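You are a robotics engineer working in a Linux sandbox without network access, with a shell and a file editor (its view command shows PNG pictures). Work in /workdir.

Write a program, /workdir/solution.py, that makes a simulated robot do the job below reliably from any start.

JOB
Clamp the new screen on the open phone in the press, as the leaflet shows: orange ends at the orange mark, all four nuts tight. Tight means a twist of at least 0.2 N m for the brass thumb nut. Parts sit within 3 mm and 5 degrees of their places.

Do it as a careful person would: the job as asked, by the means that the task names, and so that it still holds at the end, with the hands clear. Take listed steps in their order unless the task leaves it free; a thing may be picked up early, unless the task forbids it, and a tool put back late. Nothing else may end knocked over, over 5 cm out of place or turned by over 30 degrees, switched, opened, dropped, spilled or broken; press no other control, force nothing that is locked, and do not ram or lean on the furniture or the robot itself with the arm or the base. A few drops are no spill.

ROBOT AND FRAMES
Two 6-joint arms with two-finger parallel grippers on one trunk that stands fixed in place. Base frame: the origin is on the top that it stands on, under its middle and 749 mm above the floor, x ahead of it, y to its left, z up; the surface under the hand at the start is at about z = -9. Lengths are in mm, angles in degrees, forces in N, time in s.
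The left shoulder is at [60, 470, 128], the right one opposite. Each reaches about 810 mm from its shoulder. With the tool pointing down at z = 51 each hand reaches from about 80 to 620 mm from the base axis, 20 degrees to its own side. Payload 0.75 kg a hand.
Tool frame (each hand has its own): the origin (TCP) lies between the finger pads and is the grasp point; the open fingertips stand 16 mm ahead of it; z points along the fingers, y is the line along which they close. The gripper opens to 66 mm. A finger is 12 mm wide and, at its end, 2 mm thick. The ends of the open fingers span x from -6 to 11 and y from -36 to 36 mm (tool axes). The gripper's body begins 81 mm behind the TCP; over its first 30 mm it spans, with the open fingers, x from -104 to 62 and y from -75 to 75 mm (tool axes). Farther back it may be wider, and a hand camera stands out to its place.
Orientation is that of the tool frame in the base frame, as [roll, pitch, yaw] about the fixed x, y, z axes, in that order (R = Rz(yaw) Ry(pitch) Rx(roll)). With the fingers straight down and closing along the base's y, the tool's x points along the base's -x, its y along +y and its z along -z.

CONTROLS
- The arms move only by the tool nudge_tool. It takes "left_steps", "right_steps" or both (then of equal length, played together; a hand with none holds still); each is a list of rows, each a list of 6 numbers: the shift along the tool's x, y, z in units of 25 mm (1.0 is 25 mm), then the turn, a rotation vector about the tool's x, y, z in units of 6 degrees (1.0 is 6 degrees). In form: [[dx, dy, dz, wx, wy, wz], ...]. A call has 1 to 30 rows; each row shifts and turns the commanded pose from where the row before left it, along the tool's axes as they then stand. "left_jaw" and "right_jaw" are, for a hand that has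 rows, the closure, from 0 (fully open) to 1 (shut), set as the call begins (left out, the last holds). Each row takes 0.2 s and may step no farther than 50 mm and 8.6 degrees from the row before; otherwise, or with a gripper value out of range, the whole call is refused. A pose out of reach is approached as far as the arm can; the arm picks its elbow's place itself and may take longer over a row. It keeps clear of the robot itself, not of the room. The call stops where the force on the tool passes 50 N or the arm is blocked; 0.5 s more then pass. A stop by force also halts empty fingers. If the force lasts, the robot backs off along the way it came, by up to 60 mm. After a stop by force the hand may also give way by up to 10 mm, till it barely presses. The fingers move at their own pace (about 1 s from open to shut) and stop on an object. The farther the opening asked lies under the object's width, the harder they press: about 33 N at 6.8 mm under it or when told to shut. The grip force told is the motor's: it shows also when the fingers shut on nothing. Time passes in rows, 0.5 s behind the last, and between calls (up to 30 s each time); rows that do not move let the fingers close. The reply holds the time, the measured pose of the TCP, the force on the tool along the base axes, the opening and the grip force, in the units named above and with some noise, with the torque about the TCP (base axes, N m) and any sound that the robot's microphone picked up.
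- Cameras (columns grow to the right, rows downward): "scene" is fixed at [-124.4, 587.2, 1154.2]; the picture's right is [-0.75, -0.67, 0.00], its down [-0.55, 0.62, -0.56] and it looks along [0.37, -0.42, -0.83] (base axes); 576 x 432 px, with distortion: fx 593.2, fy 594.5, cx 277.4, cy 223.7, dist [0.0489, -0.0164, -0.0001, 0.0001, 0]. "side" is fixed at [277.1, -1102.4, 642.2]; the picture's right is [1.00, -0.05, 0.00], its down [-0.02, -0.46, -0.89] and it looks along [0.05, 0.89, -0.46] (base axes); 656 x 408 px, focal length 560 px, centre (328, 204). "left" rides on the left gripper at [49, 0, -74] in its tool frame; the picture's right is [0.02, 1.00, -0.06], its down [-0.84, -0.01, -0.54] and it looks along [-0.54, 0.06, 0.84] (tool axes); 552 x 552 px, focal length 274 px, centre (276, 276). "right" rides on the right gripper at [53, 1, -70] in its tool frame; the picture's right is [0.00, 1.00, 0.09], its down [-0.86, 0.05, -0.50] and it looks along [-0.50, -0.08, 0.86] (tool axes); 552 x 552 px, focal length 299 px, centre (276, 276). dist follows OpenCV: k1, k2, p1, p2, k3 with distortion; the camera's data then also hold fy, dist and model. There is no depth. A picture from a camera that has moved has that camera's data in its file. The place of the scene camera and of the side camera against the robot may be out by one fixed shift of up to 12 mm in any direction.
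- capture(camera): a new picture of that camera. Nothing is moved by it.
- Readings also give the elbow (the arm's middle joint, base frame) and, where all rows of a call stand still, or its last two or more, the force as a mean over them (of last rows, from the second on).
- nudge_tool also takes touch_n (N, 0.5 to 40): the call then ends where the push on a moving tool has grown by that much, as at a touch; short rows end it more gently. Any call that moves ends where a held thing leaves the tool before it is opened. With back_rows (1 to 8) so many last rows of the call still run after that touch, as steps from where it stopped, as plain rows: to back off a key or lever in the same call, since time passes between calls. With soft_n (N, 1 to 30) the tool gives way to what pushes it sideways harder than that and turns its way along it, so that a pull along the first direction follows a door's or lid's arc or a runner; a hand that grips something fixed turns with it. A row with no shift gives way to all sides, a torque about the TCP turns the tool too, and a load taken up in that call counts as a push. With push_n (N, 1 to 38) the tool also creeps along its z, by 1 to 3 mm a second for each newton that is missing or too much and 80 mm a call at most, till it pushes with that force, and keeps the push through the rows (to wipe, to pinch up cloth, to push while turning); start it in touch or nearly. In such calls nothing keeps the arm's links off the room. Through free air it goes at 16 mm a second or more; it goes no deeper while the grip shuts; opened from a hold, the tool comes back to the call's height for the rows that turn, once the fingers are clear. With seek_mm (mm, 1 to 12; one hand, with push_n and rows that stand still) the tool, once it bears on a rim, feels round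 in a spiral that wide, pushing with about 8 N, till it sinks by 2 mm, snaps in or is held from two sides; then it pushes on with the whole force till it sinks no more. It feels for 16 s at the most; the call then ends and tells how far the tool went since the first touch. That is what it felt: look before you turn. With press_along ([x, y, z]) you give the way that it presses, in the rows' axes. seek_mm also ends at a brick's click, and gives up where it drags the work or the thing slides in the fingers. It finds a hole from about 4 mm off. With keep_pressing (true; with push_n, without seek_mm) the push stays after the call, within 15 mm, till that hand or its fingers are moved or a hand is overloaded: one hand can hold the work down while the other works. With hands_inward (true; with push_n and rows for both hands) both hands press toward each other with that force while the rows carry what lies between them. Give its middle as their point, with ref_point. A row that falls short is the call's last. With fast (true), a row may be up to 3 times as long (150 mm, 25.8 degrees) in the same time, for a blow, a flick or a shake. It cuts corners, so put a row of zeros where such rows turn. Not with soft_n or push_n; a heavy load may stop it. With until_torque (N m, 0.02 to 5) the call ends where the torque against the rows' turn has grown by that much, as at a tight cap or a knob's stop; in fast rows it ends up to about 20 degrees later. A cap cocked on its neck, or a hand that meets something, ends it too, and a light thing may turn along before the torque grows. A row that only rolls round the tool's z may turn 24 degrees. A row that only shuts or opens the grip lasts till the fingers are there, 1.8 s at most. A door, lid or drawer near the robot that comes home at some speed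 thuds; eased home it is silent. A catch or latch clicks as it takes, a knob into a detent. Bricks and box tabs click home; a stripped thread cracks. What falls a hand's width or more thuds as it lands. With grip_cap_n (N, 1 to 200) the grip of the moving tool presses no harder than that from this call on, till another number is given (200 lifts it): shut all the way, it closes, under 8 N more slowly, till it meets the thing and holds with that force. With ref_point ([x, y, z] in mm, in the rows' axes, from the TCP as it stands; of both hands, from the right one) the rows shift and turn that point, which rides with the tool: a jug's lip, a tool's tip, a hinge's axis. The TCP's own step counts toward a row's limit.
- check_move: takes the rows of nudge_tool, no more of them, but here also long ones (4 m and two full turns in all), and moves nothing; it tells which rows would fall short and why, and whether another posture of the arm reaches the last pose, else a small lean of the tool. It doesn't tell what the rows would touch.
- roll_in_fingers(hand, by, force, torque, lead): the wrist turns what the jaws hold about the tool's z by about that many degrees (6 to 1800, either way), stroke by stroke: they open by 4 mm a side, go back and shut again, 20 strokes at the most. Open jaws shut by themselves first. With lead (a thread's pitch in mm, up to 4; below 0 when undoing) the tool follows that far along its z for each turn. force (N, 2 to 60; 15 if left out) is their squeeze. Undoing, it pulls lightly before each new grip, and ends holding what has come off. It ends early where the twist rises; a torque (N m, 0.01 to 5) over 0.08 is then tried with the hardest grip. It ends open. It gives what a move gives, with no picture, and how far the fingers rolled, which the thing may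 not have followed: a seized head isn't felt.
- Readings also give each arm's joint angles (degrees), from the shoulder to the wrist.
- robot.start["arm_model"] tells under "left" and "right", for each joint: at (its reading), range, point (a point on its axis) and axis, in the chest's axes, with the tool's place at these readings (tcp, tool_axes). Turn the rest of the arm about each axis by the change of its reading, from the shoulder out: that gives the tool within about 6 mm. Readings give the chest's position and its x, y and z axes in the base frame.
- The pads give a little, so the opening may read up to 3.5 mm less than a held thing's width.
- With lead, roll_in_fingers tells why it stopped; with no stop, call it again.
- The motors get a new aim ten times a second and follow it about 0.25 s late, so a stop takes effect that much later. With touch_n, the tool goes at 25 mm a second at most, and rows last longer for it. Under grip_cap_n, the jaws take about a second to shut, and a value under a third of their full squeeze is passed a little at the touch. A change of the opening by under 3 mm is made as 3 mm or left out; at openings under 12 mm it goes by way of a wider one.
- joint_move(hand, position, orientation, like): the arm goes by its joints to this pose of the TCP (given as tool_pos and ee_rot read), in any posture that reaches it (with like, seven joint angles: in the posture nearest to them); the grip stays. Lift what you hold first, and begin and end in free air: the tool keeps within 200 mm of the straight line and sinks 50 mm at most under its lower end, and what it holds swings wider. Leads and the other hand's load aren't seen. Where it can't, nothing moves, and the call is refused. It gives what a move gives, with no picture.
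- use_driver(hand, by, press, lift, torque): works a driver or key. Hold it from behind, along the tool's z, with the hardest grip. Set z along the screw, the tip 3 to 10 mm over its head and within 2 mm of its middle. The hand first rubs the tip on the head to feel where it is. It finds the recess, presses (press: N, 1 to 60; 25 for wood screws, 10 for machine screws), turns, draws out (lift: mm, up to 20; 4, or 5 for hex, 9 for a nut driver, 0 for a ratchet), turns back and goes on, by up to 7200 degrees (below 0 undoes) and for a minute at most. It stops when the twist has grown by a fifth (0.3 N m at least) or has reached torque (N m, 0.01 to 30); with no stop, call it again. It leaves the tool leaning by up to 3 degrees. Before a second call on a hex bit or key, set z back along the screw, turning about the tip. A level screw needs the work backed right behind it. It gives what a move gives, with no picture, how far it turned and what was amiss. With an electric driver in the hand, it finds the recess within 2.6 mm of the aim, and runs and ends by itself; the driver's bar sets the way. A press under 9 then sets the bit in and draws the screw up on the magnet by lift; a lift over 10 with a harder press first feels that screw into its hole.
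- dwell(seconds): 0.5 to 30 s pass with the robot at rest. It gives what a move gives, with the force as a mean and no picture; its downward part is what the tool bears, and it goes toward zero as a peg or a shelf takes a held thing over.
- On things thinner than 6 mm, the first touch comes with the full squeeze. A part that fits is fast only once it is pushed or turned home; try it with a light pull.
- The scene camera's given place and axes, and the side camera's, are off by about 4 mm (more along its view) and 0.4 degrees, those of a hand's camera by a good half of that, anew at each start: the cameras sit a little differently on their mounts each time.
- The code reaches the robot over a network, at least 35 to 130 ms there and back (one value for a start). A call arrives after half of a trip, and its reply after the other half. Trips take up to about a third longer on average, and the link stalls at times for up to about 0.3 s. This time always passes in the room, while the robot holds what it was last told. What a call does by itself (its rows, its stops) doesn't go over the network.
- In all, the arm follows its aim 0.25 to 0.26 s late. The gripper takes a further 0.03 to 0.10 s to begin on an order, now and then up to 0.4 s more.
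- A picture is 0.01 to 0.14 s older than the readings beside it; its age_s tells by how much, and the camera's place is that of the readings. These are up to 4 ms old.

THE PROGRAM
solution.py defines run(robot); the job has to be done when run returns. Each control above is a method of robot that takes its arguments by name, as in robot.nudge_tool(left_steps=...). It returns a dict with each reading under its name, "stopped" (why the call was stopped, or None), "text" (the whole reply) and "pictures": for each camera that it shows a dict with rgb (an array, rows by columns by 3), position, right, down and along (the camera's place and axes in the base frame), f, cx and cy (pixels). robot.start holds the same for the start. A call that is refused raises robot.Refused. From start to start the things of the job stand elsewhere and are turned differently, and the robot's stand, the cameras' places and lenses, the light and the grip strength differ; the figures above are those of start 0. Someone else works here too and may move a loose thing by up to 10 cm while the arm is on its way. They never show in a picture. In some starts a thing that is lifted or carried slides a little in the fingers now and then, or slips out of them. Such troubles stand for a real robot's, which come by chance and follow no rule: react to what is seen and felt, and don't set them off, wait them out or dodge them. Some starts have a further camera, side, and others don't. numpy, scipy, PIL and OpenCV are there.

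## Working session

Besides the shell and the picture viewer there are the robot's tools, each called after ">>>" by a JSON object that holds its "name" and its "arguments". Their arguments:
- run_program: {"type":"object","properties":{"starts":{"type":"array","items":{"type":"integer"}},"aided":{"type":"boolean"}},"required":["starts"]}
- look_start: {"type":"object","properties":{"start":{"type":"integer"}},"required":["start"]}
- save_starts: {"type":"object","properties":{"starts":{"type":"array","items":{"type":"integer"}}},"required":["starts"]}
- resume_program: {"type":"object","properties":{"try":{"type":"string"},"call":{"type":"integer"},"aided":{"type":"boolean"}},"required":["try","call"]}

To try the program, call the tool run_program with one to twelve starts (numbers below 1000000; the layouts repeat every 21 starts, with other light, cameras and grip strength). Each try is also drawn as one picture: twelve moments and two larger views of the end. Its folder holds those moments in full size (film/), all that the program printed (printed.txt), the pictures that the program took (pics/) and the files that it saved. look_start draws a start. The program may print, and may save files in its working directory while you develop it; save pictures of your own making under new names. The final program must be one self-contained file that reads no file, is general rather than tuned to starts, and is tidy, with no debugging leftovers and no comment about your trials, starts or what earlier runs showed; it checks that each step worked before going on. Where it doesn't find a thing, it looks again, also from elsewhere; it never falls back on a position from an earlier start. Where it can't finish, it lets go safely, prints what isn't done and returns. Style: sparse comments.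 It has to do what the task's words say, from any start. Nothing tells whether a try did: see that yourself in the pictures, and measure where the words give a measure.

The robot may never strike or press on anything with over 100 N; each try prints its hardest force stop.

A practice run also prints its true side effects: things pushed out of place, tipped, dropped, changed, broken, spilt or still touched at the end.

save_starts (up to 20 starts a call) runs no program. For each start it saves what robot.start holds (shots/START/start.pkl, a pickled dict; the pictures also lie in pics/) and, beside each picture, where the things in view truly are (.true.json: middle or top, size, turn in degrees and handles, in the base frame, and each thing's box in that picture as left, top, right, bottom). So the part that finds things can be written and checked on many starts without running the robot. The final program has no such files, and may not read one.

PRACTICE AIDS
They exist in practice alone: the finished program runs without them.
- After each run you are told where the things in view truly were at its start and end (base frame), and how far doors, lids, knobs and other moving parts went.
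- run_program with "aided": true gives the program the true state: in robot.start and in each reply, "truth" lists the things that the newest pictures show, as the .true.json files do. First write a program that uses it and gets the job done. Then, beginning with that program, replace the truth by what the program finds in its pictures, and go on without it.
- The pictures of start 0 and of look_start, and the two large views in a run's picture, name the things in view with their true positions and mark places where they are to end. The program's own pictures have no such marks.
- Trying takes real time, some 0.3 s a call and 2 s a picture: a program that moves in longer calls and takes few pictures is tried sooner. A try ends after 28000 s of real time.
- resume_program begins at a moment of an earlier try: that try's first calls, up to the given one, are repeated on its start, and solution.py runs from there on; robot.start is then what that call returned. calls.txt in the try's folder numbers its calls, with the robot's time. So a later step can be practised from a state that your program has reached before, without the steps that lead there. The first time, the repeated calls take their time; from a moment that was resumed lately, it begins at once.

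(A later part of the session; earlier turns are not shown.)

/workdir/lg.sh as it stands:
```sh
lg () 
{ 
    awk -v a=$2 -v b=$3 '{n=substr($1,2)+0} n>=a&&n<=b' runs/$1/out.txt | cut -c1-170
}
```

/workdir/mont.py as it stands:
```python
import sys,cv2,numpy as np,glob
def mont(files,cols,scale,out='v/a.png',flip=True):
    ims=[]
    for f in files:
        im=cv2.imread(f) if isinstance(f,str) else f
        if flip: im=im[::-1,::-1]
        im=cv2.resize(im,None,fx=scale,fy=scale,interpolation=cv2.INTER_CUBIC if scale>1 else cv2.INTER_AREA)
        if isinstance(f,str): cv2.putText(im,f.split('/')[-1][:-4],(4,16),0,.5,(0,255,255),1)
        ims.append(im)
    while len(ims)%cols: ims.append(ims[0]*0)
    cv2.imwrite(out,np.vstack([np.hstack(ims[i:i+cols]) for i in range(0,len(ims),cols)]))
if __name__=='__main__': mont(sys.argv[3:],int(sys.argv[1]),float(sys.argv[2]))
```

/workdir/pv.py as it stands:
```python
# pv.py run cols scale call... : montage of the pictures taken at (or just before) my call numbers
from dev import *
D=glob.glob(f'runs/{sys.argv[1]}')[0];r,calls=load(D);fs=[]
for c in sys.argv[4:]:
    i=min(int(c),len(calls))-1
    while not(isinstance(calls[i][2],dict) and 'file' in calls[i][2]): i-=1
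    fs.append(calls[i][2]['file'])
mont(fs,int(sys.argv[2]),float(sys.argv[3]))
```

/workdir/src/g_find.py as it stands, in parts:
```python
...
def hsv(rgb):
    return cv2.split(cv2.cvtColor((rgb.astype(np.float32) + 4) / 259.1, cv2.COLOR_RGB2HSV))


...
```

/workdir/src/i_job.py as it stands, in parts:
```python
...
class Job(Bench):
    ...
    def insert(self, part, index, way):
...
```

```bash
cd /workdir; python3 pv.py 032_start228 2 1 493 714
```

```text
(no output)
```

View /workdir/v/a.png

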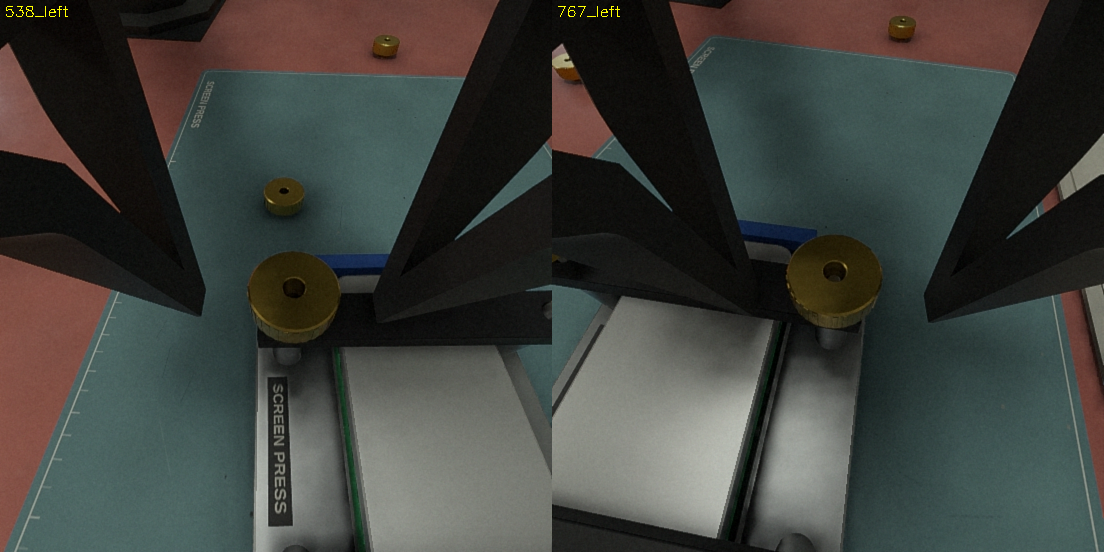

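```bash
cd /workdir; cat > /tmp/c.py <<'EOF'
import sys; sys.path.insert(0,'/workdir')
from dev import *
for f,c in(('538_left',(294,288)),('767_left',(834-552,272))):
    im=cv2.imread(f'runs/032_start228/pics/{f}.png')[...,::-1];h,s,v=hsv(cv2.GaussianBlur(im,(0,0),1))
    sl=np.s_[c[1]-22:c[1]+22,c[0]-28:c[0]+28]
    print([np.percentile(a[sl],[10,25,50,75,90]) for a in(h,s,v)])
EOF
OMP_NUM_THREADS=1 python3 /tmp/c.py; for k in regrip 'locate nut' 'locate bed' 'locate nest' 'locate phone' 'locate screen' 'locate pad' 'locate plate' 'locate bar'; do echo -n "$k: "; for d in runs/025* runs/032* runs/031*; do grep -h "] $k " $d/out.txt | awk -v k="$k" '{print (k=="regrip")?$4:$5}' | sort -n | head -1; done | sort -n | head -14 | tr '\n' ' '; echo; done; grep -h CONFIRM runs/025*/out.txt runs/032*/out.txt runs/031*/out.txt | awk '{print $4,$3}' | sort -n | head -30 | tr '\n' ';'; echo; grep -h '] load' runs/025*/out.txt runs/032*/out.txt | tr -d '[]' | awk '{print ($3>$4)?$3:$4}' | sort -n | head -30 | tr '\n' ' '; echo;  grep -h '] base' runs/025*/out.txt runs/032*/out.txt | awk '{print $3}' | sort -n | head -30 | tr '\n' ' '
```

```text
[array([ 45.  ,  46.5 , 170.  , 172.94, 176.  ]), array([0.23, 0.24, 0.25, 0.71, 0.73]), array([0.17, 0.2 , 0.23, 0.24, 0.25])]
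[array([41.25, 44.21, 45.  , 45.96, 46.83]), array([0.67, 0.69, 0.7 , 0.71, 0.73]), array([0.12, 0.19, 0.22, 0.25, 0.26])]
regrip: 0.02 0.27 0.54 0.56 0.57 0.58 0.58 0.59 0.6 0.6 0.6 0.6 0.62 0.62 
locate nut: -0.84 -0.77 0.0 0.22 0.44 0.45 0.48 0.51 0.53 0.55 0.57 0.57 0.58 0.58 
locate bed: 0.44 0.46 0.51 0.59 0.59 0.61 0.62 0.68 0.71 0.72 0.75 0.76 0.77 0.77 
locate nest: 0.02 0.42 0.44 0.49 0.51 0.53 0.54 0.54 0.54 0.55 0.56 0.57 0.57 0.58 
locate phone: 0.01 0.02 0.02 0.04 0.61 0.62 0.63 0.67 0.68 0.68 0.73 0.73 0.73 0.75 
locate screen: 0.02 0.03 0.06 0.07 0.51 0.57 0.58 0.59 0.6 0.6 0.61 0.62 0.63 0.63 
locate pad: 0.01 0.01 0.68 0.71 0.71 0.75 0.75 0.76 0.77 0.78 0.78 0.8 0.8 0.81 
locate plate: 0.24 0.46 0.47 0.48 0.5 0.5 0.51 0.52 0.52 0.52 0.52 0.53 0.54 0.54 
locate bar: 0.39 0.53 0.57 0.61 0.63 0.66 0.66 0.67 0.67 0.7 0.7 0.71 0.71 0.72 
0.2 bar;0.41 plate;0.42 screen;0.46 plate;0.47 bed;0.47 plate;0.49 bar;0.5 bed;0.5 screen;0.51 plate;0.51 plate;0.51 screen;0.51 screen;0.52 bed;0.52 plate;0.53 bed;0.54 nest;0.54 plate;0.54 plate;0.54 plate;0.55 bed;0.55 screen;0.56 nest;0.56 plate;0.56 plate;0.56 screen;0.57 bed;0.57 bed;0.57 plate;0.57 screen;
0.25 0.33 0.36 0.36 0.37 0.38 0.39 0.41 0.43 0.43 0.44 0.45 0.45 0.45 0.45 0.45 0.46 0.46 0.47 0.47 0.47 0.47 0.48 0.48 0.48 0.49 0.5 0.5 0.5 0.51 
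0.45 0.47 0.5 0.5 0.51 0.51 0.51 0.51 0.51 0.51 0.51 0.52 0.52 0.52 0.52 0.52 0.52 0.52 0.52 0.52 0.53 0.53 0.53 0.53 0.53 0.53 0.53 0.53 0.54 0.54 
```

```bash
cd /workdir; . ./lg.sh; lg 032_start255 135 166 | cut -c1-150; lg 032_start207 440 464| cut -c1-150; lg 032_start207 504 530| cut -c1-150; grep -B4 -A3 'reply.*\(force\|50 N\)' runs/032_start{211,205}/out.txt | cut -c6-230 | head -40
```

```text
[136] lined up [ 0.41 -0.17  8.73 -0.06 -0.12 -0.04] TRUE [ 0.3 -1.   9.8] yaw 0 tilt 0 base [343.0, 36.0] -88.0
[138] base 0.63 0.3 50 [ 0.27  0.06  0.1   0.11 -0.08  0.03]
[138] load [0.72 0.72] 89 [-0.02 -0.02  0.04 -0.02 -0.08 -0.09] 8.2
[138] down 0.0 [ 0.05 -0.55  0.4  -0.06 -0.15 -0.12] [-1.1, -0.2, 4.3] TRUE [-0.7 -1.   0.8] yaw -1 tilt 0 base [343.0, 36.0] -88.0
[143] base 0.65 0.52 183 [-0.31 -0.02 -0.23 -0.15 -0.   -0.04]
[143] CONFIRM nest 0.71 [ 0.21 -0.76  0.18  0.12 -0.04 -0.02] TRUE [-0.7 -1.   0.8] yaw -1 tilt 0 base [343.0, 36.0] -88.0
[143] rss 285
[143] stopover 75.51547339590782 75.51547339590782
[143] === MOVE nest [649.66 288.94  -3.82] 0 0 left (90, 22, 0, -18, (90, 0)) 75.5 232.6
[148] locate nest 0.62 0.45 200 [ 0.99  1.24 -1.14  0.02 -0.2   0.49]
[151] locate nest 0.12 0.02 145 [-8.23 -4.12 -0.31  0.13  0.67 -6.02]
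[151] TROUBLE the nest is not where it was
[164] HUNT nest [  0.61   0.76   0.66 271.  ] [587. 303.   9.] yaw -84 tilt 0 from [651. 288.  -5.] TRUE [([586.0, 307.0, 10.0], -84.0, 0)]
[164] rss 302
[164] stopover 36.33390803339756 36.06945887781046
[164] === MOVE nest [586.62 302.76  -4.8 ] 0 0 left (270, -8, 0, 9, (90, 0)) 36.3 273.1
[440] base 0.66 0.18 38 [-0.4  -2.39 -0.54 -0.14  0.    0.28]
[440] load [0.7 0.7] 120 [0.02 0.04 0.04 0.02 0.08 0.05] 18.0
[442] lined up [-0.27  0.29 22.09 -0.04  0.02 -0.09] TRUE [ 0.3 -1.9 23.4] yaw 1 tilt 0 base [377.0, -42.0] -84.0
[444] base 0.57 0.15 28 [ 0.67  3.05  1.22  0.31  0.04 -0.26]
[444] load [0.62 0.66] 119 [0.06 0.04 0.1  0.06 0.43 0.19] 18.0
[444] down 12.2 [-0.4  -2.28 12.01  0.12 -0.05  0.07] [2.0, -0.3, 1.7] TRUE [ 0.4 -0.9 13.4] yaw 1 tilt 0 base [377.0, -42.0] -84.0
[446] base 0.6 0.27 34 [-0.07 -2.71  0.68  0.02  0.07 -0.36]
[446] load [0.67 0.69] 106 [0.13 0.06 0.07 0.06 0.36 0.21] 18.0
[446] down 0.0 [-0.51  0.73 -0.13  0.17 -0.21  0.38] [-2.7, 5.0, 2.0] TRUE [-0.5  0.2  1.4] yaw 1 tilt 0 base [377.0, -42.0] -84.0
[451] base 0.45 0.13 88 [ 8.23  1.81  0.01  0.07 -1.73 -0.1 ]
[451] CONFIRM bar 0.2 [-6.07 -0.53 -0.3  -0.01 -0.    4.04] TRUE [-0.5  0.2  1.4] yaw 1 tilt 0 base [377.0, -42.0] -84.0
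[451] TROUBLE the bar is not where it was
[464] base 0.56 0.19 223 [-7.82 -0.31 -0.44  0.03 -0.36  0.15]
[464] base 0.47 0.12 183 [-0.01  0.45  0.48  0.11  0.23  0.22]
[464] base 0.52 0.17 192 [ 0.55  0.12  0.27  0.35 -0.39 -0.27]
[464] HUNT bar [  0.72   0.75   0.71 434.1 ] [371.  -4.  52.] yaw -56 tilt 180 from [371.  -6.  47.] TRUE [([373.0, -2.0, 52.0], -83.0, 0)]
[464] rss 278
[464] === DRAW 591 [-29.77   0.09   0.  ] right (90, 0, 0, 0, (90, 0)) 10
[504] load [0.67 0.69] 40 [-0.98 -0.33  0.04  0.12  0.1   0.  ] 27.0
[508] base 0.64 0.37 86 [-0.03 -0.12 -0.44  0.38  0.45  0.28]
[508] load [0.37 0.37] 39 [ 0.09 -0.1   0.04 -0.    0.   -0.  ] 27.0
[511] base 0.66 0.37 74 [ 0.18  0.19 -0.25  0.71 -0.1  -0.16]
[511] load [0.62 0.63] 40 [ 0.08 -0.11  0.04  0.01  0.02 -0.  ] 27.0
[513] lined up [-0.02 -0.44 10.06 -0.1   0.05 -0.03] TRUE [-1.5  1.1 10.3] yaw -174 tilt 0 base [370.0, -48.0] -87.0
[515] feel [ 1.1 -2.2  2.5] 2.0 TRUE [ 6.5 -2.9 -1.7] yaw -152 tilt 9 base [370.0, -48.0] -87.0
[516] feel [-1.3  1.3  2.3] 0.7 TRUE [ 2.1 -2.4 -1.7] yaw -152 tilt 9 base [370.0, -48.0] -87.0
[517] feel [ 0.5 -3.4  2.4] 1.2 TRUE [ 7.4 -3.5 -0.7] yaw -151 tilt 9 base [370.0, -48.0] -87.0
[518] feel [0.9 0.6 2.8] 0.5 TRUE [ 4.  -1.3 -1.7] yaw -152 tilt 9 base [370.0, -48.0] -87.0
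[519] feel [0.7 0.7 2.6] 1.8 TRUE [ 4.  -1.3 -0.7] yaw -151 tilt 9 base [370.0, -48.0] -87.0
[520] feel [ 2.1 -2.6  2.6] 1.4 TRUE [ 7.1 -2.1 -0.7] yaw -151 tilt 9 base [370.0, -48.0] -87.0
[521] feel [0.2 2.2 2.3] 0.7 TRUE [ 1.8 -1.  -1.7] yaw -152 tilt 9 base [370.0, -48.0] -87.0
[522] feel [ 0.1 -2.   2.5] 0.3 TRUE [ 5.2 -3.2 -0.7] yaw -151 tilt 9 base [370.0, -48.0] -87.0
[523] feel [ 0.1 -2.5  2.6] 3.8 TRUE [ 6.  -3.7 -0.7] yaw -152 tilt 9 base [370.0, -48.0] -87.0
[523] nut down [ 2.17 -1.22  1.04 -0.15 -0.33 -0.21] TRUE [ 6.  -3.7 -0.7] yaw -152 tilt 9 base [370.0, -48.0] -87.0 False
[526] base 0.67 0.37 79 [-0.26  0.02 -0.35  0.64 -0.05 -0.4 ]
[526] load [0.09 0.72] 40 [-0.1  -0.05 -0.    0.    0.01  0.  ] SLID [ 5.97 -0.16 -0.43  0.68  9.37  0.09] 27.4
[529] base 0.69 0.4 69 [-0.37  0.05 -0.37  0.65  0.17 -0.15]
[529] load [0.78 0.78] 40 [ 0.04 -0.01 -0.02  0.02 -0.06 -0.  ] 27.4
[529] lined up [ 1.77 -0.46  9.86 -0.17 -0.15  0.24] TRUE [-1.3  1.1  7.7] yaw -151 tilt 9 base [370.0, -48.0] -87.0
[529] TROUBLE the nut has shifted in the fingers
032_start211/out.txt-[918] load [0.59 0.6 ] 39 [ 0.07  0.05 -0.01  0.01  0.04  0.  ] 24.8
032_start211/out.txt-[921] base 0.75 0.47 77 [-0.02 -0.36 -0.07  0.19  0.19  0.06]
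032_start211/out.txt-[921] load [0.76 0.77] 39 [ 0.09 -0.    0.   -0.    0.02  0.  ] 24.8
032_start211/out.txt-[924] lined up [-0.06  0.16  8.3   0.06 -0.03 -0.07] TRUE [-1.6 -0.4  8.1] yaw 126 tilt 0 base [294.0, 77.0] 93.0
032_start211/out.txt:[926]   reply nudge_tool ['stopped in row 5 (left hand): the force on the tool passed its limit at 50 N (the readings are from after the stop); the commanded pose is now the measured one']
032_start211/out.txt-[926] feel [-0.6 -1.1  0.8] -0.1 TRUE [ 0.3 -0.1 -2. ] yaw 137 tilt 2 base [293.0, 78.0] 92.0
032_start211/out.txt-[928] feel [-0.7 -1.4 -0.2] -3.4 TRUE [ 0.3 -0.1 -2. ] yaw 137 tilt 0 base [293.0, 78.0] 92.0
032_start211/out.txt-[929] feel [-0.7 -1.4 -0.1] -0.9 TRUE [ 0.3 -0.1 -2. ] yaw 137 tilt 0 base [293.0, 78.0] 92.0

032_start205/out.txt-[740] load [0.78 0.79] 39 [ 0.02  0.05  0.11 -0.01  0.04 -0.  ] 27.4
032_start205/out.txt-[743] base 0.78 0.5 103 [-0.15  0.38  0.58 -0.06 -0.21 -0.01]
032_start205/out.txt-[743] load [0.74 0.75] 39 [ 0.05  0.05  0.09 -0.01  0.05 -0.  ] 27.4
032_start205/out.txt-[744] lined up [-0.2   0.29  8.26  0.03  0.05 -0.3 ] TRUE [-1.4 -1.2  7.8] yaw 150 tilt 0 base [370.0, -11.0] -86.0
032_start205/out.txt:[745]   reply nudge_tool ['stopped in row 9 (right hand): the force on the tool passed its limit at 50 N (the readings are from after the stop); the commanded pose is now the measured one']
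032_start205/out.txt-[747] feel [-0.2 -0.4 -0.3] -0.7 TRUE [-0.1  0.5 -2.2] yaw 149 tilt 0 base [371.0, -11.0] -86.0
032_start205/out.txt-[748] feel [-0.3 -0.4 -0.3] 0.3 TRUE [-0.1  0.5 -2.2] yaw 149 tilt 0 base [371.0, -11.0] -86.0
032_start205/out.txt-[749] feel [-0.6 -1.3  0.3] -0.3 TRUE [-0.1  0.5 -1.2] yaw 150 tilt 0 base [371.0, -11.0] -86.0
```

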